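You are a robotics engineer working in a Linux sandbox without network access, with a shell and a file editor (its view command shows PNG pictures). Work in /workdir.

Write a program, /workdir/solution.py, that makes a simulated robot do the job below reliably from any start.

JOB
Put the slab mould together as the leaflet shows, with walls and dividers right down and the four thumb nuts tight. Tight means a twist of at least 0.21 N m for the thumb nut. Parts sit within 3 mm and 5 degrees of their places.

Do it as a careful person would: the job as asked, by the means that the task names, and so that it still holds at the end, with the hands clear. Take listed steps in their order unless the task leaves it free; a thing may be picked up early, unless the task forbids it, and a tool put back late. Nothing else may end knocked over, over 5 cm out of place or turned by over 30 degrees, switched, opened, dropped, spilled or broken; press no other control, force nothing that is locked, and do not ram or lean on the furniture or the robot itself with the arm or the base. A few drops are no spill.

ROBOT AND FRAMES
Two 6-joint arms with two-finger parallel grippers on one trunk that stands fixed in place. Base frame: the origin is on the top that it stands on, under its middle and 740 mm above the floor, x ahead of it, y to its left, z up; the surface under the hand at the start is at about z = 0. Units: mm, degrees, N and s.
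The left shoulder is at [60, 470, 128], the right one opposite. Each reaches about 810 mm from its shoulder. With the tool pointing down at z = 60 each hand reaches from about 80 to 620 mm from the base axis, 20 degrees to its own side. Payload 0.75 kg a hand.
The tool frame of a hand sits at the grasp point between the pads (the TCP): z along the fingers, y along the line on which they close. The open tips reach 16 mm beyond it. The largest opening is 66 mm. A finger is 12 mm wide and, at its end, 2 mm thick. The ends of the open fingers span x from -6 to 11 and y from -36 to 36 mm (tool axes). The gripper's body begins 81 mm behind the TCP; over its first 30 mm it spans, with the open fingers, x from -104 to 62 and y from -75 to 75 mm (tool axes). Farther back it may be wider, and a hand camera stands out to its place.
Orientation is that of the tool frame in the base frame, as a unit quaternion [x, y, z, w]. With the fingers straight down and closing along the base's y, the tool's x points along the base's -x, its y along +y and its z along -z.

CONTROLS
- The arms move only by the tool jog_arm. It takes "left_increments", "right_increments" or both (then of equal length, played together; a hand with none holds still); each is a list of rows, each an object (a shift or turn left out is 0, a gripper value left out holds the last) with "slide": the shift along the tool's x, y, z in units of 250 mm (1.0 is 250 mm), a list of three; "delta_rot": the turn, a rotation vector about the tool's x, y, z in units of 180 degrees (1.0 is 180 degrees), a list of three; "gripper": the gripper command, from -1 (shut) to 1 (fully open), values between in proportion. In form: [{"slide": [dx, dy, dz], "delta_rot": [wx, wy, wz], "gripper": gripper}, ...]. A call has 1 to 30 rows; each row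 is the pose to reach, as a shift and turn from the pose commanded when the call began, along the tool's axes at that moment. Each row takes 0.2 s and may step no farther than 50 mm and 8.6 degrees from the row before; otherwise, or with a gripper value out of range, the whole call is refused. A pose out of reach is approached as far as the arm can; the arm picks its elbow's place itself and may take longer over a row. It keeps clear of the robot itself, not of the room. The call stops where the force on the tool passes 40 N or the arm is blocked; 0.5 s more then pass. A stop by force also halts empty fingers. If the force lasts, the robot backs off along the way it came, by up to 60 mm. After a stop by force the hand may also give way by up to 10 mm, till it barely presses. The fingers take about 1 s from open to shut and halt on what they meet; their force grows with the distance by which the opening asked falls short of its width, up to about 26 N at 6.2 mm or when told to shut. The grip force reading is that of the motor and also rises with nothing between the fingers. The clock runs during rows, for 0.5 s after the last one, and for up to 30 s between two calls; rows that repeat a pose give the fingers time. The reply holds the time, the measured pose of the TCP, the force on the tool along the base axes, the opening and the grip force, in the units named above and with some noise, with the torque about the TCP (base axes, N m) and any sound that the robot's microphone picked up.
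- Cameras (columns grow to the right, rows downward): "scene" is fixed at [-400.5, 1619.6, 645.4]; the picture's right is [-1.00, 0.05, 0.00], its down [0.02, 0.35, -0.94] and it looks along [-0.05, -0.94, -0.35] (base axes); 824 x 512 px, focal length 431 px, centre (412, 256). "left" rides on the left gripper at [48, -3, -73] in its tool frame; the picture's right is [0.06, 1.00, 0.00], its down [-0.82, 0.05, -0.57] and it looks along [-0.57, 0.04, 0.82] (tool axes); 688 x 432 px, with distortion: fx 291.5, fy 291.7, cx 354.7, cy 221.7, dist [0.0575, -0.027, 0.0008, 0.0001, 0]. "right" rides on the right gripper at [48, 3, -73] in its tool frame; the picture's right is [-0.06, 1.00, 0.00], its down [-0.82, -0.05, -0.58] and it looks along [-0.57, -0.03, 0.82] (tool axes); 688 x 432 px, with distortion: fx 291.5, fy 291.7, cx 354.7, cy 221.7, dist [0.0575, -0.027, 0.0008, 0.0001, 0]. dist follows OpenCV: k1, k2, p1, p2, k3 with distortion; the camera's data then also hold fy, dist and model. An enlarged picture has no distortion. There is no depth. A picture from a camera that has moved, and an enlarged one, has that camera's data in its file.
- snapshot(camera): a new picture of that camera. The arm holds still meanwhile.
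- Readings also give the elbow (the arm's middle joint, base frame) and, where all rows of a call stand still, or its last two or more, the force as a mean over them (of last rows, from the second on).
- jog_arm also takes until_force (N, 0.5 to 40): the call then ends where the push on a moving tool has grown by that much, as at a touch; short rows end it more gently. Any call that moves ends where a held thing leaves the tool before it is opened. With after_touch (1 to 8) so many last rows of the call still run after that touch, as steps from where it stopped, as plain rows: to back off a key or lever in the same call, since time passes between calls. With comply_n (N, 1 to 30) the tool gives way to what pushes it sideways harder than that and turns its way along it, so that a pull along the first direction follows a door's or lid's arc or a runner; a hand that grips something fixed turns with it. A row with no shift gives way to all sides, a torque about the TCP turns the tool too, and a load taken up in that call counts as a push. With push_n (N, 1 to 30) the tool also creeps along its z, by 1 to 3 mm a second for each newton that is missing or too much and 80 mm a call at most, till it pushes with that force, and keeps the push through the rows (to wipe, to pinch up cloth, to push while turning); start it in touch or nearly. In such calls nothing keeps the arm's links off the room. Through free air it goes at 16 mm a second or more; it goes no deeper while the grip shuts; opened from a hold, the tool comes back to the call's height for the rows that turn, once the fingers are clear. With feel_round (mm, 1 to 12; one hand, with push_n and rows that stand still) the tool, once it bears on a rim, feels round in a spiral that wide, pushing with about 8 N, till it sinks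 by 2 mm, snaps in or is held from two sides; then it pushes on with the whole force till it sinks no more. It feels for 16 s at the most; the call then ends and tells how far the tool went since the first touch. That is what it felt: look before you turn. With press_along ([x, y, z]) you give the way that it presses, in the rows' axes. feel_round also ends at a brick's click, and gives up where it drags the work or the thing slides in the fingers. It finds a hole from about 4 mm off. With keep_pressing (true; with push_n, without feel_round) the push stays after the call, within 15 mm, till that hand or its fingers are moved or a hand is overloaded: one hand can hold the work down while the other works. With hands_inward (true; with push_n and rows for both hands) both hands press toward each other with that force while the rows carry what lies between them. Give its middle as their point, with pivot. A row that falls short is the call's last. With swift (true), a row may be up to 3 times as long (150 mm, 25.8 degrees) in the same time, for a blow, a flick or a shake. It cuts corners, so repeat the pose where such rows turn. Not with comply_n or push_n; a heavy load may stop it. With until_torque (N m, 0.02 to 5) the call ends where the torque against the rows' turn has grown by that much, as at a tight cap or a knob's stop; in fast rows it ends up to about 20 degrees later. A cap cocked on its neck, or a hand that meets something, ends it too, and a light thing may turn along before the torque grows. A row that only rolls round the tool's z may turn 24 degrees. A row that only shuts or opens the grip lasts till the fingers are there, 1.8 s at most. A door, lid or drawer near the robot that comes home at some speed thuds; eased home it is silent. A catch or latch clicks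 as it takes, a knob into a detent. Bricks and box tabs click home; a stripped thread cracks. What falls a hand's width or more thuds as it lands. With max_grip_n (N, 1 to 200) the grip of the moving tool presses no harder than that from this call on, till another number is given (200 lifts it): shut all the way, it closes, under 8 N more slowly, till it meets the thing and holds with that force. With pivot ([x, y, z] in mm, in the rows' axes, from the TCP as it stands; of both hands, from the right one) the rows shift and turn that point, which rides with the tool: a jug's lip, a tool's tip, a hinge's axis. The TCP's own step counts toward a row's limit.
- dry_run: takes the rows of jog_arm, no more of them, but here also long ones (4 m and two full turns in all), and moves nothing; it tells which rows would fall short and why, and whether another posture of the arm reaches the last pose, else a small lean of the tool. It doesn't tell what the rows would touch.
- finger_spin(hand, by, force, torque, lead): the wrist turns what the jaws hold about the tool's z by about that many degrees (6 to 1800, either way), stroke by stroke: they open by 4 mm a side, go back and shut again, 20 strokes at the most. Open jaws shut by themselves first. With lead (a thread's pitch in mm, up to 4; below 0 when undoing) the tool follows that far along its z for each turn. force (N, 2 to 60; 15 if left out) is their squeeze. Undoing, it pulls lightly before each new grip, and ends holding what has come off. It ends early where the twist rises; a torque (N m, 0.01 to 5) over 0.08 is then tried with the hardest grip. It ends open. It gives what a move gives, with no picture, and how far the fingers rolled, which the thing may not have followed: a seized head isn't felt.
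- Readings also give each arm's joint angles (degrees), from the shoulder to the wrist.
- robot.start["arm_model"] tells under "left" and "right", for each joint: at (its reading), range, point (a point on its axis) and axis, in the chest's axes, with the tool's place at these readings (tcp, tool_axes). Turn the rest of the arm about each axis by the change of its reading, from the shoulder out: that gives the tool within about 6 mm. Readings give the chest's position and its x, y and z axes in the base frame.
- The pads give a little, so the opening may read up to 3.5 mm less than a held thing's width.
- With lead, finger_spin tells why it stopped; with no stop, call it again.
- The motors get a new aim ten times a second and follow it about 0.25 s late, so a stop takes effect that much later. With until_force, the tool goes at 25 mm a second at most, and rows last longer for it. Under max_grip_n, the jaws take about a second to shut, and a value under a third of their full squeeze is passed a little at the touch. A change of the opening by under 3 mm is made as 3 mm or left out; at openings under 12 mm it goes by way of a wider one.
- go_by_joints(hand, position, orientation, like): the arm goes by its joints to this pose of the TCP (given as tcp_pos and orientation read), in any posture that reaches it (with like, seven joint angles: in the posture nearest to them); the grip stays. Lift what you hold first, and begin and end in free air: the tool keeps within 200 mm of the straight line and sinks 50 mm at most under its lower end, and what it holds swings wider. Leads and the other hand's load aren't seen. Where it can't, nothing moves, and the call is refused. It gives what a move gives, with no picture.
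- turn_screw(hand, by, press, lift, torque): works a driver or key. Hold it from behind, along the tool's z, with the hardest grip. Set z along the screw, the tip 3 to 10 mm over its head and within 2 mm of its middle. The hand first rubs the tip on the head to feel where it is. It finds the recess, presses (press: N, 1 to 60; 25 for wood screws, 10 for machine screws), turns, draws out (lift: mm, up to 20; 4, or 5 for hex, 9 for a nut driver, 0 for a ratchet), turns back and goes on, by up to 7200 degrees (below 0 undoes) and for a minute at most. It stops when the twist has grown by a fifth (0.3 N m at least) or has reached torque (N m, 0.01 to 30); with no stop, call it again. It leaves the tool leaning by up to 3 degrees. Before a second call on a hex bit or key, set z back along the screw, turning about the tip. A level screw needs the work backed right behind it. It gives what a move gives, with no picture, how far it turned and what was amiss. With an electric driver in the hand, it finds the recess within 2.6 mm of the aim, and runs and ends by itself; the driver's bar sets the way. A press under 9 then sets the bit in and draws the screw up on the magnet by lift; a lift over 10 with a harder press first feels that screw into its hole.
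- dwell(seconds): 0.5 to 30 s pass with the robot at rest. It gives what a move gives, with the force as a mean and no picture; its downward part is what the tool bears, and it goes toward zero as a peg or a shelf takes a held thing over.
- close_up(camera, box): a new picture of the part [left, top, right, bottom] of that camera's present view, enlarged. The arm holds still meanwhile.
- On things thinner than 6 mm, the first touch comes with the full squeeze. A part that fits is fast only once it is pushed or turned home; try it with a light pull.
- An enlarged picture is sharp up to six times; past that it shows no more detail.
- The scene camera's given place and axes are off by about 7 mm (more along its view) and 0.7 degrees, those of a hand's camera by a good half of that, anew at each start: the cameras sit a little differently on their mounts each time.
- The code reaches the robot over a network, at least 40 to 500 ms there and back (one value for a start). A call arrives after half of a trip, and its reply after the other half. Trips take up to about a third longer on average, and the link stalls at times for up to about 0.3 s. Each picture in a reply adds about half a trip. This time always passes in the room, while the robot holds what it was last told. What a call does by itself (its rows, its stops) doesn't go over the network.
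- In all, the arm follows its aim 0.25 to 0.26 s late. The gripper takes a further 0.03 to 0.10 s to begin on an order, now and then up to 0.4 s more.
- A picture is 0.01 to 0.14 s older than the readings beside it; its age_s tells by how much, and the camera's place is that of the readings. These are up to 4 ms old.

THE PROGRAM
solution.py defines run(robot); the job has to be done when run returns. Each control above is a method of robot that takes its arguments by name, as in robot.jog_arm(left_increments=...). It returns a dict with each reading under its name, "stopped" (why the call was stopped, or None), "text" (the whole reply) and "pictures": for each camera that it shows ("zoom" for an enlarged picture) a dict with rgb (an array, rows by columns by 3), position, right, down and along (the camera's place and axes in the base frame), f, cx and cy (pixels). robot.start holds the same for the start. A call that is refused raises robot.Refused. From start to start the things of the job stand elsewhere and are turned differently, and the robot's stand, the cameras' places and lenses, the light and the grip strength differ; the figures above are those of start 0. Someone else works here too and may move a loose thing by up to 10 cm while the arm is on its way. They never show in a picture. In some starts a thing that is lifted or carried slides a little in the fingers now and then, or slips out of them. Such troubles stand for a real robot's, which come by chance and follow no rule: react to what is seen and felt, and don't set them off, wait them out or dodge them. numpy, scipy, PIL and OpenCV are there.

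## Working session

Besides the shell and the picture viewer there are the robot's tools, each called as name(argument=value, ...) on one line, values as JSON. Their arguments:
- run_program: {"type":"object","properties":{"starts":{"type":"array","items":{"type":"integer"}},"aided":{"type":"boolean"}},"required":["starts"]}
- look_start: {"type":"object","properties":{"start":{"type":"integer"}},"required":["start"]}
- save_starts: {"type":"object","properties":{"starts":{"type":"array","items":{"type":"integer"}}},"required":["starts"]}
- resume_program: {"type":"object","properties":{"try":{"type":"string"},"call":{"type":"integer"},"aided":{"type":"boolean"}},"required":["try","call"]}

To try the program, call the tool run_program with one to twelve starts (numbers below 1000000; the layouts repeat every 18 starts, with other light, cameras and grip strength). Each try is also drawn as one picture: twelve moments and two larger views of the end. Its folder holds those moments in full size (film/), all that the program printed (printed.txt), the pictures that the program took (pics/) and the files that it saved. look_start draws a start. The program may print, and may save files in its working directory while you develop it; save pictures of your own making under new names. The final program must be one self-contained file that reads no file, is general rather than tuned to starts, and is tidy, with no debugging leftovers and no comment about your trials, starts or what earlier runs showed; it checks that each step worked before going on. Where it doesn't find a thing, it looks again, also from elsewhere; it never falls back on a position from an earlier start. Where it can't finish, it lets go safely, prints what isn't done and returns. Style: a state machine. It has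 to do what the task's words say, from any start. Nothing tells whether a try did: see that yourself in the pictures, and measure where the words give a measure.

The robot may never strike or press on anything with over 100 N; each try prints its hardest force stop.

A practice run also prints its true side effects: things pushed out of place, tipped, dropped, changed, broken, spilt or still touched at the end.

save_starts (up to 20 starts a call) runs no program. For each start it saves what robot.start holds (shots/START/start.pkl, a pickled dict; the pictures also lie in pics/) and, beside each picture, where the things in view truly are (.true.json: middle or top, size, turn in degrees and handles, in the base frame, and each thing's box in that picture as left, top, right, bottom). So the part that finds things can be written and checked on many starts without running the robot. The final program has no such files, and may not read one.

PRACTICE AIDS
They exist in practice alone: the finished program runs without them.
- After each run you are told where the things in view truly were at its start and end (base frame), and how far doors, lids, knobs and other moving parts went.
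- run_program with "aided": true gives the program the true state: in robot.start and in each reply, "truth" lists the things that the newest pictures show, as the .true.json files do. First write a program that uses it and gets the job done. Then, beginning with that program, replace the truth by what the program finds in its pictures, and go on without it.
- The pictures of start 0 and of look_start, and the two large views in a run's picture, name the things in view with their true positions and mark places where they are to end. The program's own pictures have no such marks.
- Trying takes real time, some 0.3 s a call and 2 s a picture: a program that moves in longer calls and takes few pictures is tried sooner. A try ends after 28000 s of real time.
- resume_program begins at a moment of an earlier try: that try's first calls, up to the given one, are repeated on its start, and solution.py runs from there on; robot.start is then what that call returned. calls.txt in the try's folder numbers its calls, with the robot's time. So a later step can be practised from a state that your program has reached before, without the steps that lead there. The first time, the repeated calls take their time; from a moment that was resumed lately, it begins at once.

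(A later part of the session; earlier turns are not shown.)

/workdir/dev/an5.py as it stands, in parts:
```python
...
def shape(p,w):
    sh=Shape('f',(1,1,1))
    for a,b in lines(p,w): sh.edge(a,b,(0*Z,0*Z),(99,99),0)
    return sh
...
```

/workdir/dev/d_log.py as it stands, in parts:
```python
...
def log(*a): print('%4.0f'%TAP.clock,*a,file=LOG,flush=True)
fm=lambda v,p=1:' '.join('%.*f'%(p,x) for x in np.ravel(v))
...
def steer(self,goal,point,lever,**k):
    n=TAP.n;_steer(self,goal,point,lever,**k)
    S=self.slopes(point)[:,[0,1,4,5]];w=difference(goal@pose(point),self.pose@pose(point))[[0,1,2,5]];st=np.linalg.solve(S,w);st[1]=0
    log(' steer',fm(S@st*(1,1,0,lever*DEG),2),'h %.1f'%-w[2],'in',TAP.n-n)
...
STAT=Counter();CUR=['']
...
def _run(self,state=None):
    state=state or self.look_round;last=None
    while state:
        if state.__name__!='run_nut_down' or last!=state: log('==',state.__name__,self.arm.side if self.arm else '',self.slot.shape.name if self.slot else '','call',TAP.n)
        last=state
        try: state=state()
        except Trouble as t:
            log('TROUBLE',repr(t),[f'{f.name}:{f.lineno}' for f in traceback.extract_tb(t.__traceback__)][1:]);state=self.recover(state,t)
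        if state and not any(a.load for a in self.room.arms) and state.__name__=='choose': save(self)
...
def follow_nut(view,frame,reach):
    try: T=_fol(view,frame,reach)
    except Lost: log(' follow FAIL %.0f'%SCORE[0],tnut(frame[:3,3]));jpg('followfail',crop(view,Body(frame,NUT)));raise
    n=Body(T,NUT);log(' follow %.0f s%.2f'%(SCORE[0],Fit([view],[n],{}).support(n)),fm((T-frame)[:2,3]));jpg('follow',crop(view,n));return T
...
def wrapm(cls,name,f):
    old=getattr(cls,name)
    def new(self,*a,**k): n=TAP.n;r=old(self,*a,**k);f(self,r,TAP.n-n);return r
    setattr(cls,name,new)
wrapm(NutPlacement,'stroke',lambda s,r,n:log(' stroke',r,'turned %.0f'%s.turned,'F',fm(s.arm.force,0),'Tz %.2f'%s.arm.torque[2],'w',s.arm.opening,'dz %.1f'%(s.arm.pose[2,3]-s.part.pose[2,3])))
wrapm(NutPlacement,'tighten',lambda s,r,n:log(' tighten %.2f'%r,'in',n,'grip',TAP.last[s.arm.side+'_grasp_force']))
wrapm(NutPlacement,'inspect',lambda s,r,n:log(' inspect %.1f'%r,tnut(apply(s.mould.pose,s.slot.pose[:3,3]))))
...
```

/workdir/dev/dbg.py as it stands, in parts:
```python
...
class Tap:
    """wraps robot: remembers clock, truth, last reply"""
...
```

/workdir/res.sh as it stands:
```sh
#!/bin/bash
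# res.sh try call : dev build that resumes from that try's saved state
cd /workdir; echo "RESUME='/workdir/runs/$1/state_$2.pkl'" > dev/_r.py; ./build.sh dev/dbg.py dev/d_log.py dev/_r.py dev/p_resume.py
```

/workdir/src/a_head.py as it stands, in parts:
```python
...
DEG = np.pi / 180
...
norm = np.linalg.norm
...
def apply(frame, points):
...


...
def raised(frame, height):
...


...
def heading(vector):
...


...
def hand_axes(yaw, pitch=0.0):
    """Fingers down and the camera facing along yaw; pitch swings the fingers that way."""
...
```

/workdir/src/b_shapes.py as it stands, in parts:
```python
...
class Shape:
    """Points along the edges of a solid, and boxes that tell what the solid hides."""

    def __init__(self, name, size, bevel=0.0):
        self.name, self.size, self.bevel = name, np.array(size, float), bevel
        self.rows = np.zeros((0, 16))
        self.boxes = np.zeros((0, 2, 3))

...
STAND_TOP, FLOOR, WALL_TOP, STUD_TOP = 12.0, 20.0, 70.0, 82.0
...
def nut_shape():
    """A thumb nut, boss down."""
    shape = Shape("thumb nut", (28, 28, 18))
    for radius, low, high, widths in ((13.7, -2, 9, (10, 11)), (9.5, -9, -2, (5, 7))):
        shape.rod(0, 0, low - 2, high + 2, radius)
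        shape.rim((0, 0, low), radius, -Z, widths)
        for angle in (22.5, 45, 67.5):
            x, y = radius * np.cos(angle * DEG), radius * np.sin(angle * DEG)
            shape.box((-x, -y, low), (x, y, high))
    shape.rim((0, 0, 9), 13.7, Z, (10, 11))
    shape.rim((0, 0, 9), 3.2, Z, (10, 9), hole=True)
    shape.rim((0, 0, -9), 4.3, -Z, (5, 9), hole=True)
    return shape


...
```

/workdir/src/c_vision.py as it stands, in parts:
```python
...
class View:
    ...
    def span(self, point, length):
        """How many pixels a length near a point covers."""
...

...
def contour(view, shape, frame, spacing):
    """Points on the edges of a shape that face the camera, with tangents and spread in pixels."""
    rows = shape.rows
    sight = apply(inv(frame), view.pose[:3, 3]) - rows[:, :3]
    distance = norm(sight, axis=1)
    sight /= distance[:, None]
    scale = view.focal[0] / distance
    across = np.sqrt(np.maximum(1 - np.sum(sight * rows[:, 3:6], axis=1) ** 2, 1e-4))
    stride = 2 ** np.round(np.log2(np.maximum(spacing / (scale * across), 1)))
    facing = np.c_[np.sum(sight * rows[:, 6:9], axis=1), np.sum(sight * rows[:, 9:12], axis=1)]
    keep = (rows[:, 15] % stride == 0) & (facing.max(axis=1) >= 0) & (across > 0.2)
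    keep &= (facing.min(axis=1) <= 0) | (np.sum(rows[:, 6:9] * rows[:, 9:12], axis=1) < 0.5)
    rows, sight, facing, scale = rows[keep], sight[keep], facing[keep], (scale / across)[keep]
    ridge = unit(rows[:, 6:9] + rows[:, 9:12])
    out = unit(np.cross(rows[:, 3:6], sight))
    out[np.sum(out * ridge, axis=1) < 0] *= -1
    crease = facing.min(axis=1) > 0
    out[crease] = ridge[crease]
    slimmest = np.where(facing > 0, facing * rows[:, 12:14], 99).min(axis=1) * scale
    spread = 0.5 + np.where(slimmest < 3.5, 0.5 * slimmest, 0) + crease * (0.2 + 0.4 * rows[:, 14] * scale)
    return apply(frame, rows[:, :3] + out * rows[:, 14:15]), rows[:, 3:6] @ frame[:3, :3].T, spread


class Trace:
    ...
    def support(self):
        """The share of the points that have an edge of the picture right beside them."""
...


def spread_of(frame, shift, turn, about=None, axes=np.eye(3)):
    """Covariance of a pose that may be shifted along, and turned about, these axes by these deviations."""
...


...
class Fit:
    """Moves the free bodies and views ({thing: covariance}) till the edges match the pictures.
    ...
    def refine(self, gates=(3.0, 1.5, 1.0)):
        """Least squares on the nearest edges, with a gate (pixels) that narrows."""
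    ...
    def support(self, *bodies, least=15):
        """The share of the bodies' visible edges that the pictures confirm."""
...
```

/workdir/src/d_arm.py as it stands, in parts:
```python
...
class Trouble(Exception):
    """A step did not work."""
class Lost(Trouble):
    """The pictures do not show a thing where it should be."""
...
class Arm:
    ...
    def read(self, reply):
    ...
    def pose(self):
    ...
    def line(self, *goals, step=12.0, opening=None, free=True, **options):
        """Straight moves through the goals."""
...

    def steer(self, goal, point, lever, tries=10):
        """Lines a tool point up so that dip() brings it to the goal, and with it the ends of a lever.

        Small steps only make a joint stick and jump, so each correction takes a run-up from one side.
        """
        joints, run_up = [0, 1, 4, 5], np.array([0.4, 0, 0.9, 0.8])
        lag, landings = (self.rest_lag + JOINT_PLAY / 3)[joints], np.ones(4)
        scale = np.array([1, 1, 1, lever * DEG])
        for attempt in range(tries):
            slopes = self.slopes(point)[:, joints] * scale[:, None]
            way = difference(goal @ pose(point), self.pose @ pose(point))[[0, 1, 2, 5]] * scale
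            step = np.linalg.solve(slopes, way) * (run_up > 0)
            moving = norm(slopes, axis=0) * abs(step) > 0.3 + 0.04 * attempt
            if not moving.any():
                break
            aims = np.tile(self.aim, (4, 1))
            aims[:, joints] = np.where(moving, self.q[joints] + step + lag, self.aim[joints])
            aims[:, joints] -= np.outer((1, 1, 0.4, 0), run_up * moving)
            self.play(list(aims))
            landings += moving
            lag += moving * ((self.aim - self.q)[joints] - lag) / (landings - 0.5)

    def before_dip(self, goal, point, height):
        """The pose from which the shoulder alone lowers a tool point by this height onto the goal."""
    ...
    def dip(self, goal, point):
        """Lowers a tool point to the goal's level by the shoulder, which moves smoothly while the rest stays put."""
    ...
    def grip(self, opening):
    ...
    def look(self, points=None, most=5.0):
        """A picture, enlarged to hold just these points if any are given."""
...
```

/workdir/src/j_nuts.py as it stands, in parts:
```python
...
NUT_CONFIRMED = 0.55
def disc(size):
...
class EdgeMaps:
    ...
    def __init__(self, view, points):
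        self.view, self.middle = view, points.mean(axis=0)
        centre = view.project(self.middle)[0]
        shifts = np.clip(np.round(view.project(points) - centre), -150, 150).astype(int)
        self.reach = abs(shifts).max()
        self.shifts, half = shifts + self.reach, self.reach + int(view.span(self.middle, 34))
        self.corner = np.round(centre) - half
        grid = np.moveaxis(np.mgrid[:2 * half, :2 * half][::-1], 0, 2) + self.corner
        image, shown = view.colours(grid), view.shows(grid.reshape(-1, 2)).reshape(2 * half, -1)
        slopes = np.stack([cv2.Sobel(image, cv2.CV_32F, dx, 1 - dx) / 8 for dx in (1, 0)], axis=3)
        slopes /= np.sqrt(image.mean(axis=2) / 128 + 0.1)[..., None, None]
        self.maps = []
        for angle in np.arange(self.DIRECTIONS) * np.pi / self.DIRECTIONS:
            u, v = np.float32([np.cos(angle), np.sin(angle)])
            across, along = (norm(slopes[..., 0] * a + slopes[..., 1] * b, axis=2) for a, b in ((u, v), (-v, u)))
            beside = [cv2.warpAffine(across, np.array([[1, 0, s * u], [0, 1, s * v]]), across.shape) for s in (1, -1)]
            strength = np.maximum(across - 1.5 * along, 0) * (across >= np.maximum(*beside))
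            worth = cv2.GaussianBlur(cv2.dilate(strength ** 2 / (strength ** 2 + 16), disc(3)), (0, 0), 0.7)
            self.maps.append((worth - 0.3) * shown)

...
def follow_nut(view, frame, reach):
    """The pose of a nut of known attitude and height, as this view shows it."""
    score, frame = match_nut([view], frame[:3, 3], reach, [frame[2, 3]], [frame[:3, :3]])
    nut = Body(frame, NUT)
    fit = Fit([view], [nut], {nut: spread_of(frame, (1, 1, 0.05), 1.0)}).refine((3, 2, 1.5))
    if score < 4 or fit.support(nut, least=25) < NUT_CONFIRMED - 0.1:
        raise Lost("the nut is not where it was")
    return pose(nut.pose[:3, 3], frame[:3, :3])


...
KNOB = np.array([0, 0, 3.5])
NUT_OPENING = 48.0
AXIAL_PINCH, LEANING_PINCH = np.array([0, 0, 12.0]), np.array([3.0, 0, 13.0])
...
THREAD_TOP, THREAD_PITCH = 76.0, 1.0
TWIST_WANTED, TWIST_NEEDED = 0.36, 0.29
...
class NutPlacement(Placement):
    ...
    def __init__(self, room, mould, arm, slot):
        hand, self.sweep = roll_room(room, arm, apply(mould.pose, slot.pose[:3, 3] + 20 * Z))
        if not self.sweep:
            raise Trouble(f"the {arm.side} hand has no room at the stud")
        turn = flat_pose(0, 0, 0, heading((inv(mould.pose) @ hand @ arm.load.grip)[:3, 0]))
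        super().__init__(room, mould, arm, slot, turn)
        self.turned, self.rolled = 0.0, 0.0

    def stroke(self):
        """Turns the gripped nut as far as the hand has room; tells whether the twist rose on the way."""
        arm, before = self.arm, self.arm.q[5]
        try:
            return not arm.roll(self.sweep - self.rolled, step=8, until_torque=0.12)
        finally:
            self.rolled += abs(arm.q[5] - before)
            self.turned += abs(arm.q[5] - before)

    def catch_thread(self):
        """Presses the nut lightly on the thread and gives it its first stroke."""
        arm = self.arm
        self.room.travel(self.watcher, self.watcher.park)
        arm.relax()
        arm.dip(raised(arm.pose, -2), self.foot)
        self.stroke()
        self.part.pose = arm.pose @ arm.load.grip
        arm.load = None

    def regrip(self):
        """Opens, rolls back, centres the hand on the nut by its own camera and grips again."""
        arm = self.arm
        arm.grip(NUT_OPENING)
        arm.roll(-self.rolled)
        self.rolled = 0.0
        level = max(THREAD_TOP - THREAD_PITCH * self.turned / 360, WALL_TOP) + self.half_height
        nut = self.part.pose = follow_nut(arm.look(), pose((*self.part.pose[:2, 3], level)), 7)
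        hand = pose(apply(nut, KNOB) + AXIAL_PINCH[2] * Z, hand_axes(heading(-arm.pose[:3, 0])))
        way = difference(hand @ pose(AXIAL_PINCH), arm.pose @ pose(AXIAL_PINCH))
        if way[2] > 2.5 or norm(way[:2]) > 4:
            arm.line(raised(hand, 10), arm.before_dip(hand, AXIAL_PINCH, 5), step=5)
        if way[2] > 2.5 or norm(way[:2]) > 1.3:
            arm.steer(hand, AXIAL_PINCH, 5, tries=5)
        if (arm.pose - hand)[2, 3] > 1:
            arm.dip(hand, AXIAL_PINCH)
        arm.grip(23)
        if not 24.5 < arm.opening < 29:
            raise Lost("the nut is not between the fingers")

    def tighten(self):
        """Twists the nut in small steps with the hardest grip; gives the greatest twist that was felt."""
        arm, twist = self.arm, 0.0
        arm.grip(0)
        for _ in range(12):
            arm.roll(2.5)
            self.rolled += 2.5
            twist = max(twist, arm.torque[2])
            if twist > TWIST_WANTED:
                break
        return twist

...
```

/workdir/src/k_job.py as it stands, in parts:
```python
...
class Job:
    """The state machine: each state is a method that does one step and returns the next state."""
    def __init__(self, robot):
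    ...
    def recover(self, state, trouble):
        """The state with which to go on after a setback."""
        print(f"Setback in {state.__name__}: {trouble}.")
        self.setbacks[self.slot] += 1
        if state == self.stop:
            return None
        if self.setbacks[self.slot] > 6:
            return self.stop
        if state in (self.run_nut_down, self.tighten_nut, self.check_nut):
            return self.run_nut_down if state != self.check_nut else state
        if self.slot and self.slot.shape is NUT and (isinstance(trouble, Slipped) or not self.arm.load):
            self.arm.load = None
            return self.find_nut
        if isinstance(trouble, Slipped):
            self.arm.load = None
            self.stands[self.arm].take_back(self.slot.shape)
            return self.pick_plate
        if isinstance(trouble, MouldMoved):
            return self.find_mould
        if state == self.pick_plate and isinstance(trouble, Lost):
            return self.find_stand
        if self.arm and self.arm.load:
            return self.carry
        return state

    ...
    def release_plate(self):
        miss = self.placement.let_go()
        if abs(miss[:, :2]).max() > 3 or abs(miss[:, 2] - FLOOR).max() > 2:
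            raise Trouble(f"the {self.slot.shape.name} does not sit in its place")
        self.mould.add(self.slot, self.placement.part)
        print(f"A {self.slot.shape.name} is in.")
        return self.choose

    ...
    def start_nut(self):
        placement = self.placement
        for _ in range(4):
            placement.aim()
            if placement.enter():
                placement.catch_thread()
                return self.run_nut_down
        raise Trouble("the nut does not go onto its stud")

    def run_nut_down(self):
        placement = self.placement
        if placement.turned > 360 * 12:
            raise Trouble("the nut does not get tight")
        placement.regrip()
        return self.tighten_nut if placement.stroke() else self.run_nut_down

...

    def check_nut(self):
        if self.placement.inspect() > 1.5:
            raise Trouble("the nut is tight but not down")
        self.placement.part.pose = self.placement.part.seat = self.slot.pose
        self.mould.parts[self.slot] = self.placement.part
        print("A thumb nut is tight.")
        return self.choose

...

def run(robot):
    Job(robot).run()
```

View /workdir/v/a.png

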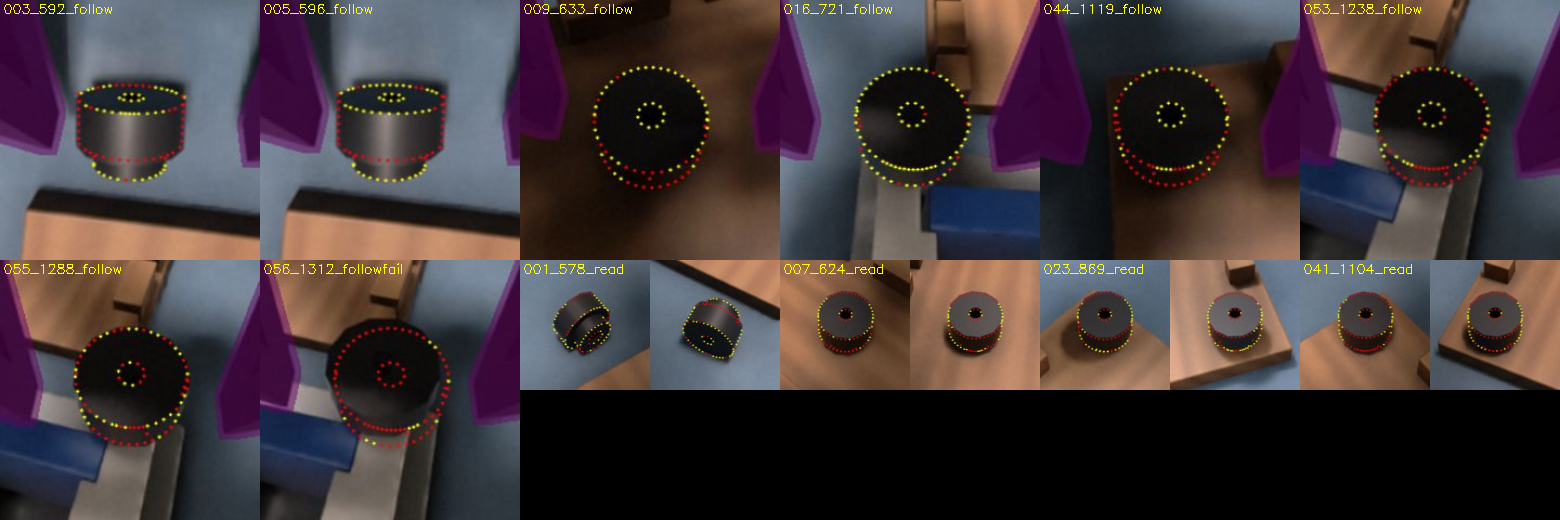

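View /workdir/v/b.png

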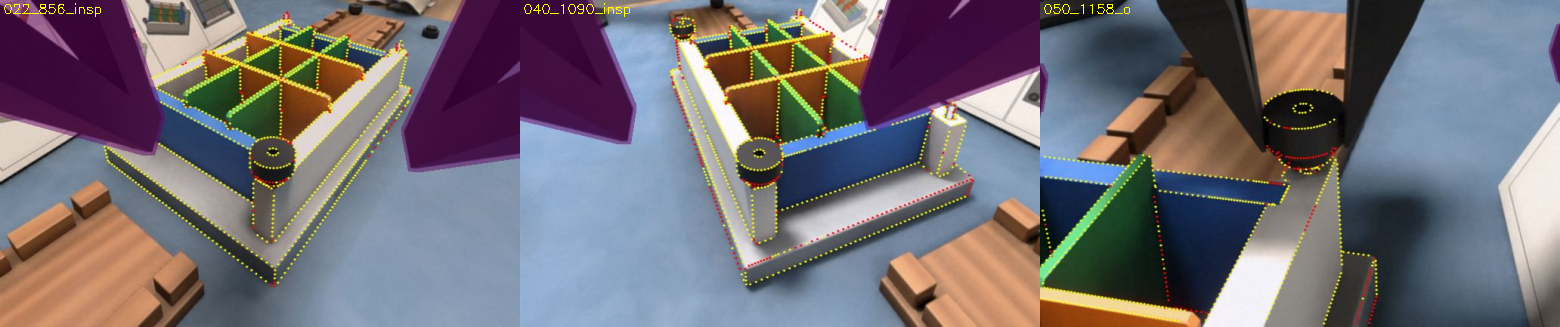

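```bash
cd /workdir && python3 - <<'E'
def sub(f,*pairs):
    s=open(f).read()
    for a,b in zip(pairs[::2],pairs[1::2]):
        assert a in s,(f,a);s=s.replace(a,b)
    open(f,'w').write(s)
open('dev/ed.py','w').write('''def sub(f,*pairs):
    f='/workdir/'+f;s=open(f).read()
    for a,b in zip(pairs[::2],pairs[1::2]):
        assert a in s,(f,a);s=s.replace(a,b)
    open(f,'w').write(s)
def between(f,a,b,new):
    f='/workdir/'+f;s=open(f).read();i=s.index(a);j=s.index(b,i) if b else len(s);open(f,'w').write(s[:i]+new+s[j:])
''')
exec(open('dev/ed.py').read())
sub('src/b_shapes.py','''    def __init__(self, name, size, bevel=0.0):
        self.name, self.size, self.bevel = name, np.array(size, float), bevel''','''    def __init__(self, name, size, bevel=0.0, roughness=0.0):
        self.name, self.size, self.bevel, self.roughness = name, np.array(size, float), bevel, roughness''','Shape("thumb nut", (28, 28, 18))','Shape("thumb nut", (28, 28, 18), roughness=0.3)')
sub('src/c_vision.py','''crease * (0.2 + 0.4 * rows[:, 14] * scale)
''','''crease * (0.2 + 0.4 * rows[:, 14] * scale)
    spread += shape.roughness * view.span(frame[:3, 3], 1)
''')
sub('src/d_arm.py','def steer(self, goal, point, lever, tries=10):','def steer(self, goal, point, lever, within=0.3):','for attempt in range(tries):','for attempt in range(10):','> 0.3 + 0.04 * attempt','> within + 0.04 * attempt')
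sub('src/j_nuts.py','''            worth = cv2.GaussianBlur(cv2.dilate(strength ** 2 / (strength ** 2 + 16), disc(3)), (0, 0), 0.7)
            self.maps.append((worth - 0.3) * shown)''','''            worth = cv2.GaussianBlur(cv2.dilate(strength ** 2 / (strength ** 2 + 16), disc(3)), (0, 0), 0.7)
            self.maps.append((worth - 0.3) * shown)''',
'''    fit = Fit([view], [nut], {nut: spread_of(frame, (1, 1, 0.05), 1.0)}).refine((3, 2, 1.5))
    if score < 4 or fit.support(nut, least=25) < NUT_CONFIRMED - 0.1:
        raise Lost("the nut is not where it was")
''','''    if score < 5:
        raise Lost("the nut is not where it was")
    Fit([view], [nut], {nut: spread_of(frame, (1, 1, 0.05), 1.0)}).refine((3, 2, 1.5))
''','''        self.turned, self.rolled = 0.0, 0.0
''','''        self.turned, self.first_roll = 0.0, None

    @property
    def rolled(self):
        """How far the hand is into its stroke."""
        return (self.arm.q[5] - self.first_roll) * self.arm.links.mirror
''','''        arm, before = self.arm, self.arm.q[5]
        try:
            return not arm.roll(self.sweep - self.rolled, step=8, until_torque=0.12)
        finally:
            self.rolled += abs(arm.q[5] - before)
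            self.turned += abs(arm.q[5] - before)
''','''        before = self.rolled
        try:
            return not self.arm.roll(self.sweep - before, step=8, until_torque=0.12)
        finally:
            self.turned += self.rolled - before
''','''        self.stroke()
        self.part.pose = arm.pose @ arm.load.grip
        arm.load = None
''','''        self.part.pose, self.first_roll, arm.load = arm.pose @ arm.load.grip, arm.q[5], None
''','"""Presses the nut lightly on the thread and gives it its first stroke."""','"""Sends the watcher away and presses the nut lightly on the thread."""','''            self.rolled += 2.5
''','')
between('src/j_nuts.py','    def regrip(self):','    def tighten(self):','''    def off_centre(self, level):
        """Rolls the open hand back; two pictures on the way tell how far the nut is from its axis."""
        arm, offsets, turns = self.arm, [], []
        for roll in (min(self.sweep, 180), 0):
            arm.roll(roll - self.rolled)
            self.part.pose = follow_nut(arm.look(), pose((*self.part.pose[:2, 3], level)), 8)
            offsets.append(complex(*self.part.pose[:2, 3] - apply(arm.pose, AXIAL_PINCH)[:2]))
            turns.append(np.exp(-1j * self.rolled * DEG))
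        offset = (offsets[0] * turns[1] - offsets[1] * turns[0]) / (turns[1] - turns[0])
        return np.array([offset.real, offset.imag])

    def regrip(self):
        """Opens, rolls back, centres the hand on the nut and grips again."""
        arm = self.arm
        arm.grip(NUT_OPENING)
        level = max(THREAD_TOP - THREAD_PITCH * self.turned / 360, WALL_TOP) + self.half_height
        offset, pinch = self.off_centre(level), apply(arm.pose, AXIAL_PINCH)
        knob, axes = np.r_[pinch[:2] + offset, level + KNOB[2]], hand_axes(heading(-arm.pose[:3, 0]))
        hand = pose(knob - axes @ AXIAL_PINCH, axes)
        too_low = knob[2] - pinch[2] > 2.5
        if too_low or norm(offset) > 4:
            arm.line(raised(hand, 10), arm.before_dip(hand, AXIAL_PINCH, 5), step=5)
        if too_low or norm(offset) > 1.5:
            arm.steer(hand, AXIAL_PINCH, self.lever, within=0.6)
        if (arm.pose - hand)[2, 3] > 1:
            arm.dip(hand, AXIAL_PINCH)
        arm.grip(23)
        if not 24.5 < arm.opening < 29:
            raise Lost("the nut is not between the fingers")

''')
sub('src/k_job.py','''                placement.catch_thread()
                return self.run_nut_down''','''                placement.catch_thread()
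                return self.turn_down''')
between('src/k_job.py','    def run_nut_down(self):','    def check_nut(self):','''    def turn_down(self):
        placement = self.placement
        seated = placement.stroke() or placement.turned > 2300
        return self.tighten_nut if seated else self.regrip_nut

    def regrip_nut(self):
        if self.placement.turned > 360 * 12:
            raise Trouble("the nut does not get tight")
        self.placement.regrip()
        return self.turn_down

    def tighten_nut(self):
        if self.placement.rolled > self.placement.sweep - 25:
            self.placement.regrip()
        return self.check_nut if self.placement.tighten() > TWIST_NEEDED else self.regrip_nut

''')
sub('src/k_job.py','''        if state in (self.run_nut_down, self.tighten_nut, self.check_nut):
            return self.run_nut_down if state != self.check_nut else state''','''        if state in (self.turn_down, self.regrip_nut, self.tighten_nut, self.check_nut):
            return self.regrip_nut if state != self.check_nut else state''')
sub('dev/d_log.py',"if state.__name__!='run_nut_down' or last!=state: log(","if state.__name__ not in('turn_down','regrip_nut'): log(","wrapm(NutPlacement,'tighten'","wrapm(NutPlacement,'off_centre',lambda s,r,n:log(' off',fm(r),'at',fm(s.part.pose[:2,3])))\nwrapm(NutPlacement,'tighten'",
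"def run(robot):\n    global TAP,START\n    START=robot.start;TAP=Tap(robot);Job(TAP).run();print(dict(STAT),'cpu %.0f'%time.process_time())","def run(robot):\n    global TAP,START\n    START=robot.start;TAP=Tap(robot);Job(TAP).run();log('END',dict(STAT),'cpu %.0f'%time.process_time())")
sub('src/k_job.py','''        print(f"A {self.slot.shape.name} is in.")
''','','''        print("A thumb nut is tight.")
''','')
E
./build.sh dev/dbg.py dev/d_log.py
```

```text
2289 solution.py
```

run_program(starts=[1,3,10,14,11,17], aided=true)

```text
start 1: the program ran to its end; ended at 1653 s after 911 calls; force stops 0; side effects: none; picture: runs/018_start1/film.png
truly, at the start (base frame, mm): mould base middle [291.0, 17.0, 41.0], turned -28.0 degrees; side wall middle [330.0, 352.0, 37.0], turned -180.0 degrees; end wall middle [330.0, 301.0, 37.0], turned -180.0 degrees; long divider middle [330.0, 257.0, 43.0], turned -180.0 degrees; short divider middle [330.0, 217.0, 43.0], turned -180.0 degrees; side wall middle [331.0, -319.0, 37.0], turned -4.0 degrees; end wall middle [335.0, -268.0, 37.0], turned -4.0 degrees; long divider middle [338.0, -224.0, 43.0], turned -4.0 degrees; short divider middle [341.0, -184.0, 43.0], turned -4.0 degrees; thumb nut middle [272.0, 399.0, 21.0], turned 146.0 degrees; thumb nut middle [283.0, -385.0, 21.0], turned 12.0 degrees; thumb nut middle [364.0, 406.0, 21.0], turned 90.0 degrees; thumb nut middle [361.0, -375.0, 21.0], turned 86.0 degrees; plate stand middle [330.0, 308.0, 13.0], turned -90.0 degrees; slab mould leaflet middle [592.0, 57.0, 133.0], turned -90.0 degrees; plate stand middle [334.0, -275.0, 13.0], turned -94.0 degrees
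truly, at the end (base frame, mm): mould base middle [304.0, 40.0, 41.0], turned -19.0 degrees; side wall middle [328.0, 112.0, 45.0], turned 161.0 degrees; end wall middle [206.0, 72.0, 45.0], turned -109.0 degrees; long divider middle [312.0, 61.0, 51.0], turned -19.0 degrees; short divider middle [336.0, 29.0, 51.0], turned 71.0 degrees; side wall middle [280.0, -33.0, 45.0], turned -19.0 degrees; end wall middle [403.0, 7.0, 45.0], turned 72.0 degrees; long divider middle [297.0, 18.0, 51.0], turned 162.0 degrees; short divider middle [273.0, 50.0, 51.0], turned 71.0 degrees; thumb nut middle [215.0, 149.0, 79.0], turned -122.0 degrees; thumb nut middle [167.0, 6.0, 79.0], turned -159.0 degrees; thumb nut middle [441.0, 73.0, 79.0], turned -158.0 degrees; thumb nut middle [393.0, -70.0, 79.0], turned -104.0 degrees; plate stand middle [330.0, 308.0, 13.0], turned -90.0 degrees; plate stand middle [334.0, -277.0, 13.0], turned -94.0 degrees; face cloth middle [311.0, -557.0, 20.0], its own corners [[331.0, -484.0, 5.0], [255.0, -546.0, 3.0], [289.0, -701.0, 3.0], [408.0, -496.0, 5.0]], 35% lying open

start 3: the program ran to its end; ended at 2512 s after 1173 calls; force stops 3, the hardest at 54 N; side effects: none; picture: runs/018_start3/film.png
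truly, at the start (base frame, mm): mould base middle [220.0, 65.0, 41.0], turned -85.0 degrees; side wall middle [280.0, 391.0, 37.0], turned -178.0 degrees; end wall middle [281.0, 340.0, 37.0], turned -178.0 degrees; long divider middle [283.0, 296.0, 43.0], turned -178.0 degrees; short divider middle [284.0, 256.0, 43.0], turned -178.0 degrees; side wall middle [276.0, -266.0, 37.0], turned 3.0 degrees; end wall middle [273.0, -215.0, 37.0], turned 3.0 degrees; long divider middle [271.0, -171.0, 43.0], turned 3.0 degrees; short divider middle [269.0, -131.0, 43.0], turned 3.0 degrees; thumb nut middle [199.0, 466.0, 14.0], turned -110.0 degrees; thumb nut middle [282.0, 448.0, 21.0], turned -151.0 degrees; face cloth middle [261.0, -507.0, 20.0], its own corners [[280.0, -434.0, 5.0], [205.0, -496.0, 3.0], [239.0, -651.0, 3.0], [357.0, -446.0, 5.0]], 35% lying open; slab mould leaflet middle [520.0, 136.0, 133.0], turned -95.0 degrees; plate stand middle [281.0, 347.0, 13.0], turned -88.0 degrees; plate stand middle [274.0, -222.0, 13.0], turned -87.0 degrees
truly, at the end (base frame, mm): mould base middle [219.0, 68.0, 41.0], turned -86.0 degrees; side wall middle [295.0, 72.0, 45.0], turned 94.0 degrees; end wall middle [213.0, 170.0, 45.0], turned -176.0 degrees; long divider middle [243.0, 69.0, 51.0], turned -86.0 degrees; short divider middle [218.0, 101.0, 51.0], turned -176.0 degrees; side wall middle [144.0, 63.0, 45.0], turned -86.0 degrees; end wall middle [227.0, -35.0, 45.0], turned 4.0 degrees; short divider middle [221.0, 34.0, 51.0], turned 4.0 degrees; thumb nut middle [299.0, 226.0, 18.0], turned 169.0 degrees; thumb nut middle [269.0, -354.0, 14.0], turned -169.0 degrees; thumb nut middle [152.0, -56.0, 79.0], turned -78.0 degrees; plate stand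 middle [281.0, 348.0, 13.0], turned -88.0 degrees; plate stand middle [274.0, -224.0, 13.0], turned -87.0 degrees; face cloth middle [261.0, -507.0, 20.0], its own corners [[280.0, -434.0, 5.0], [205.0, -496.0, 3.0], [239.0, -651.0, 3.0], [357.0, -446.0, 5.0]], 35% lying open; slab mould leaflet middle [530.0, 130.0, 133.0], turned -97.0 degrees
Setback in pick_plate: a part slipped out of the fingers.
Setback in turn_nut: no nut is seen there.
Setback in find_nut: the left hand finds no nut.
Setback in find_nut: the left hand finds no nut.
Setback in find_nut: the left hand finds no nut.
Setback in find_nut: the left hand finds no nut.
Setback in turn_nut: the nut is not between the fingers.
Setback in turn_nut: the nut is not where it was.

start 10: the program ran to its end; ended at 469 s after 291 calls; force stops 2, the hardest at 50 N; side effects: slab long0 is still touched; picture: runs/018_start10/film.png
truly, at the start (base frame, mm): mould base middle [314.0, 116.0, 41.0], turned -99.0 degrees; side wall middle [332.0, 459.0, 37.0], turned 170.0 degrees; end wall middle [323.0, 409.0, 37.0], turned 170.0 degrees; long divider middle [316.0, 366.0, 43.0], turned 170.0 degrees; short divider middle [309.0, 326.0, 43.0], turned 170.0 degrees; side wall middle [330.0, -212.0, 37.0], turned 0.0 degrees; end wall middle [330.0, -161.0, 37.0], turned 0.0 degrees; long divider middle [330.0, -117.0, 43.0], turned 0.0 degrees; short divider middle [330.0, -77.0, 43.0], turned 0.0 degrees; thumb nut middle [307.0, 518.0, 21.0], turned 80.0 degrees; thumb nut middle [252.0, -269.0, 14.0], turned 93.0 degrees; thumb nut middle [375.0, 523.0, 21.0], turned -20.0 degrees; thumb nut middle [375.0, -279.0, 21.0], turned -92.0 degrees; plate stand middle [330.0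, -168.0, 13.0], turned -90.0 degrees; plate stand middle [324.0, 416.0, 13.0], turned -100.0 degrees; slab mould leaflet middle [593.0, 213.0, 133.0], turned -90.0 degrees
truly, at the end (base frame, mm): mould base middle [284.0, 108.0, 41.0], turned -90.0 degrees; side wall middle [360.0, 107.0, 45.0], turned 90.0 degrees; end wall middle [284.0, 211.0, 45.0], turned -180.0 degrees; long divider middle [308.0, 107.0, 51.0], turned -90.0 degrees; short divider middle [309.0, 325.0, 43.0], turned 170.0 degrees; side wall middle [208.0, 107.0, 45.0], turned -90.0 degrees; end wall middle [285.0, 3.0, 45.0], turned 0.0 degrees; long divider middle [330.0, -117.0, 43.0], turned 0.0 degrees; short divider middle [330.0, -77.0, 43.0], turned 0.0 degrees; thumb nut middle [307.0, 518.0, 21.0], turned 80.0 degrees; thumb nut middle [375.0, 522.0, 21.0], turned -20.0 degrees; plate stand middle [330.0, -168.0, 13.0], turned -90.0 degrees; slab mould leaflet middle [593.0, 213.0, 133.0], turned -90.0 degrees; plate stand middle [324.0, 415.0, 13.0], turned -100.0 degrees; letter r block middle [295.0, 264.0, -312.0], turned -90.0 degrees; letter e block middle [365.0, 264.0, -312.0], turned -90.0 degrees
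Setback in insert_plate: the long divider is not seen where it should be.
Setback in carry: a pose is out of the left arm's reach.
Setback in carry: a pose is out of the left arm's reach.
Setback in carry: a pose is out of the left arm's reach.
Setback in carry: a pose is out of the left arm's reach.
Setback in carry: a pose is out of the left arm's reach.
Setback in carry: a pose is out of the left arm's reach.
Setback in stop: a pose is out of the left arm's reach.

start 14: the program ran to its end; ended at 1640 s after 968 calls; force stops 0; side effects: none; picture: runs/018_start14/film.png
truly, at the start (base frame, mm): mould base middle [221.0, 13.0, 41.0], turned -16.0 degrees; side wall middle [274.0, 335.0, 37.0], turned -177.0 degrees; end wall middle [277.0, 284.0, 37.0], turned -177.0 degrees; long divider middle [280.0, 240.0, 43.0], turned -177.0 degrees; short divider middle [282.0, 200.0, 43.0], turned -177.0 degrees; side wall middle [282.0, -294.0, 37.0], turned 3.0 degrees; end wall middle [280.0, -243.0, 37.0], turned 3.0 degrees; long divider middle [278.0, -199.0, 43.0], turned 3.0 degrees; short divider middle [276.0, -159.0, 43.0], turned 3.0 degrees; thumb nut middle [231.0, 378.0, 21.0], turned 20.0 degrees; thumb nut middle [167.0, -388.0, 9.0], turned -142.0 degrees; thumb nut middle [305.0, 391.0, 21.0], turned 93.0 degrees; thumb nut middle [356.0, -359.0, 13.0], turned 27.0 degrees; plate stand middle [280.0, -250.0, 13.0], turned -87.0 degrees; slab mould leaflet middle [519.0, -9.0, 133.0], turned -94.0 degrees; plate stand middle [277.0, 291.0, 13.0], turned -87.0 degrees
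truly, at the end (base frame, mm): mould base middle [247.0, 18.0, 41.0], turned -4.0 degrees; side wall middle [253.0, 94.0, 45.0], turned 176.0 degrees; end wall middle [352.0, 12.0, 45.0], turned 86.0 degrees; long divider middle [250.0, 42.0, 51.0], turned -4.0 degrees; short divider middle [281.0, 17.0, 51.0], turned 86.0 degrees; side wall middle [243.0, -57.0, 45.0], turned -4.0 degrees; end wall middle [145.0, 26.0, 45.0], turned -94.0 degrees; long divider middle [247.0, -4.0, 51.0], turned 176.0 degrees; short divider middle [216.0, 21.0, 51.0], turned 86.0 degrees; thumb nut middle [371.0, 85.0, 79.0], turned 157.0 degrees; thumb nut middle [361.0, -65.0, 79.0], turned 5.0 degrees; thumb nut middle [134.0, 102.0, 79.0], turned 169.0 degrees; thumb nut middle [124.0, -49.0, 79.0], turned -172.0 degrees; plate stand middle [276.0, 293.0, 13.0], turned -87.0 degrees; plate stand middle [280.0, -251.0, 13.0], turned -87.0 degrees; face cloth middle [261.0, -557.0, 20.0], its own corners [[280.0, -484.0, 5.0], [205.0, -546.0, 3.0], [239.0, -701.0, 3.0], [357.0, -496.0, 5.0]], 35% lying open
Setback in pick_nut: the nut is not where it was.

start 11: the program ran to its end; ended at 1769 s after 989 calls; force stops 1, the hardest at 44 N; side effects: none; picture: runs/018_start11/film.png
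truly, at the start (base frame, mm): mould base middle [226.0, -1.0, 41.0], turned 17.0 degrees; side wall middle [276.0, 351.0, 37.0], turned 172.0 degrees; end wall middle [269.0, 301.0, 37.0], turned 172.0 degrees; long divider middle [263.0, 257.0, 43.0], turned 172.0 degrees; short divider middle [258.0, 217.0, 43.0], turned 172.0 degrees; side wall middle [294.0, -316.0, 37.0], turned 10.0 degrees; end wall middle [285.0, -266.0, 37.0], turned 10.0 degrees; long divider middle [277.0, -223.0, 43.0], turned 10.0 degrees; short divider middle [270.0, -183.0, 43.0], turned 10.0 degrees; thumb nut middle [304.0, 429.0, 13.0], turned 0.0 degrees; thumb nut middle [270.0, -375.0, 21.0], turned 100.0 degrees; thumb nut middle [362.0, 404.0, 14.0], turned 82.0 degrees; thumb nut middle [337.0, -363.0, 21.0], turned 100.0 degrees; plate stand middle [270.0, 307.0, 13.0], turned -98.0 degrees; slab mould leaflet middle [546.0, 15.0, 133.0], turned -85.0 degrees; plate stand middle [286.0, -273.0, 13.0], turned -80.0 degrees
truly, at the end (base frame, mm): mould base middle [249.0, 4.0, 41.0], turned 8.0 degrees; side wall middle [240.0, 79.0, 45.0], turned -172.0 degrees; end wall middle [352.0, 17.0, 45.0], turned 98.0 degrees; long divider middle [247.0, 27.0, 51.0], turned 8.0 degrees; short divider middle [283.0, 9.0, 51.0], turned -82.0 degrees; side wall middle [260.0, -71.0, 45.0], turned 8.0 degrees; end wall middle [147.0, -10.0, 45.0], turned -82.0 degrees; long divider middle [253.0, -19.0, 51.0], turned -172.0 degrees; short divider middle [217.0, 0.0, 51.0], turned 98.0 degrees; thumb nut middle [121.0, 64.0, 79.0], turned 82.0 degrees; thumb nut middle [377.0, -55.0, 79.0], turned -98.0 degrees; thumb nut middle [357.0, 95.0, 79.0], turned -80.0 degrees; thumb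 nut middle [141.0, -86.0, 79.0], turned -84.0 degrees; plate stand middle [270.0, 308.0, 13.0], turned -98.0 degrees; plate stand middle [286.0, -274.0, 13.0], turned -80.0 degrees; face cloth middle [261.0, -557.0, 20.0], its own corners [[281.0, -484.0, 5.0], [205.0, -546.0, 3.0], [239.0, -701.0, 3.0], [358.0, -496.0, 5.0]], 35% lying open
Setback in insert_plate: the short divider is not seen where it should be.

start 17: the program ran to its end; ended at 1575 s after 945 calls; force stops 0; side effects: none; picture: runs/018_start17/film.png
truly, at the start (base frame, mm): mould base middle [277.0, 62.0, 41.0], turned 157.0 degrees; side wall middle [300.0, 409.0, 37.0], turned 179.0 degrees; end wall middle [299.0, 358.0, 37.0], turned 179.0 degrees; long divider middle [298.0, 314.0, 43.0], turned 179.0 degrees; short divider middle [297.0, 274.0, 43.0], turned 179.0 degrees; side wall middle [330.0, -262.0, 37.0], turned 0.0 degrees; end wall middle [330.0, -211.0, 37.0], turned 0.0 degrees; long divider middle [330.0, -167.0, 43.0], turned 0.0 degrees; short divider middle [330.0, -127.0, 43.0], turned 0.0 degrees; thumb nut middle [296.0, 464.0, 21.0], turned -114.0 degrees; thumb nut middle [293.0, -303.0, 21.0], turned -46.0 degrees; thumb nut middle [349.0, 493.0, 13.0], turned -13.0 degrees; thumb nut middle [402.0, -302.0, 11.0], turned 80.0 degrees; plate stand middle [330.0, -218.0, 13.0], turned -90.0 degrees; slab mould leaflet middle [574.0, 17.0, 133.0], turned -93.0 degrees; plate stand middle [299.0, 365.0, 13.0], turned -91.0 degrees
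truly, at the end (base frame, mm): mould base middle [274.0, 63.0, 41.0], turned 157.0 degrees; side wall middle [304.0, 133.0, 45.0], turned 157.0 degrees; end wall middle [179.0, 103.0, 45.0], turned -113.0 degrees; long divider middle [284.0, 84.0, 51.0], turned -22.0 degrees; short divider middle [244.0, 75.0, 51.0], turned -113.0 degrees; side wall middle [245.0, -7.0, 45.0], turned -23.0 degrees; end wall middle [371.0, 24.0, 45.0], turned 67.0 degrees; long divider middle [266.0, 41.0, 51.0], turned 158.0 degrees; short divider middle [305.0, 50.0, 51.0], turned 67.0 degrees; thumb nut middle [194.0, 179.0, 79.0], turned -40.0 degrees; thumb nut middle [355.0, -52.0, 79.0], turned 90.0 degrees; thumb nut middle [413.0, 87.0, 79.0], turned 156.0 degrees; thumb nut middle [135.0, 40.0, 79.0], turned -92.0 degrees; plate stand middle [298.0, 366.0, 13.0], turned -91.0 degrees; plate stand middle [329.0, -220.0, 13.0], turned -90.0 degrees; face cloth middle [311.0, -507.0, 20.0], its own corners [[331.0, -434.0, 5.0], [255.0, -496.0, 3.0], [289.0, -651.0, 3.0], [408.0, -446.0, 5.0]], 35% lying open
```

```bash
cd /workdir
ls runs | tail -8; grep -n -B7 -A3 "TROUBLE" runs/018_start10/log.txt | cut -c1-220 | head -40; grep -n "STOP" runs/018_start10/log.txt runs/018_start11/log.txt runs/018_start3/log.txt | grep -v torque | cut -c1-260
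```

```text
016_start0
017_start13
018_start1
018_start10
018_start11
018_start14
018_start17
018_start3
80- 418  obs2 s0.95 4.1 2.6 88.4 | 3.9 2.7 96.0 Fz -1 su 1.1 -0.4 -1.5 1.1 2.0
81- 428  obs2 s0.94 6.2 3.1 85.1 | 6.1 4.0 91.4 Fz -2 su 0.6 0.5 1.3 1.0 1.3
82- 437  obs2 s0.89 2.5 -0.2 81.2 | 2.4 0.2 86.8 Fz -4 su 0.1 -1.6 -1.4 1.1 1.8
83- 446  steer 0.07 0.26 0.00 -0.15 h 14.6 in 6
84- 450  obs1 s0.95 0.6 0.3 66.5 | 0.6 0.2 66.2 Fz 0 su -0.6 0.4 0.1 0.9 -0.3
85- 453  STOP left stopped in row 10 (left hand): the force on the tool passed its limit at 50 N (the readings are from after the stop); the commanded pose is now the measured one 313 95 104 []
86- 453  obs1 s0.93 1.0 0.9 58.9 | 0.9 1.2 67.0 Fz -2 su 0.3 0.2 -0.0 -0.5 1.7
87: 456 TROUBLE Lost('the long divider is not seen where it should be') ['insert_plate:2094', 'lower:1551', '_observe:2187', 'observe:1502']
88- 456 == carry left long divider call 285
89: 463 TROUBLE Trouble("a pose is out of the left arm's reach") ['carry:2087', 'bring:1512', 'travel:1066']
90- 463 == carry left long divider call 286
91: 465 TROUBLE Trouble("a pose is out of the left arm's reach") ['carry:2087', 'bring:1512', 'travel:1066']
92- 465 == carry left long divider call 287
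93: 466 TROUBLE Trouble("a pose is out of the left arm's reach") ['carry:2087', 'bring:1512', 'travel:1066']
94- 466 == carry left long divider call 288
95: 467 TROUBLE Trouble("a pose is out of the left arm's reach") ['carry:2087', 'bring:1512', 'travel:1066']
96- 467 == carry left long divider call 289
97: 468 TROUBLE Trouble("a pose is out of the left arm's reach") ['carry:2087', 'bring:1512', 'travel:1066']
98- 468 == carry left long divider call 290
99: 469 TROUBLE Trouble("a pose is out of the left arm's reach") ['carry:2087', 'bring:1512', 'travel:1066']
100- 469 == stop left long divider call 291
101: 469 TROUBLE Trouble("a pose is out of the left arm's reach") ['stop:2153', 'travel:1067', 'rise:1060', 'line:720']
102- 469 END {'wiggle': 5} cpu 21
runs/018_start10/log.txt:75: 397  STOP left stopped in row 10 (left hand): the force on the tool passed its limit at 43 N (the readings are from after the stop); the commanded pose is now the measured one 312 104 103 []
runs/018_start10/log.txt:85: 453  STOP left stopped in row 10 (left hand): the force on the tool passed its limit at 50 N (the readings are from after the stop); the commanded pose is now the measured one 313 95 104 []
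runs/018_start11/log.txt:24: 184  STOP right stopped in row 8 (right hand): the force on the tool passed its limit at 44 N (the readings are from after the stop); the commanded pose is now the measured one 267 -69 98 []
runs/018_start3/log.txt:18: 158  STOP right stopped in row 8 (right hand): the held thing left the tool; the commanded pose is now the measured one 276 -268 149 []
runs/018_start3/log.txt:242:1305  STOP left stopped in row 4 (left hand): the force on the tool passed its limit at 52 N (the readings are from after the stop); the commanded pose is now the measured one 296 271 71 []
runs/018_start3/log.txt:243:1308  STOP left stopped in row 12 (left hand): the force on the tool passed its limit at 40 N (the readings are from after the stop); the commanded pose is now the measured one 298 270 71 []
runs/018_start3/log.txt:332:2332  STOP left stopped in row 1 (left hand): the force on the tool passed its limit at 54 N (the readings are from after the stop); the commanded pose is now the measured one 306 218 39 []
```

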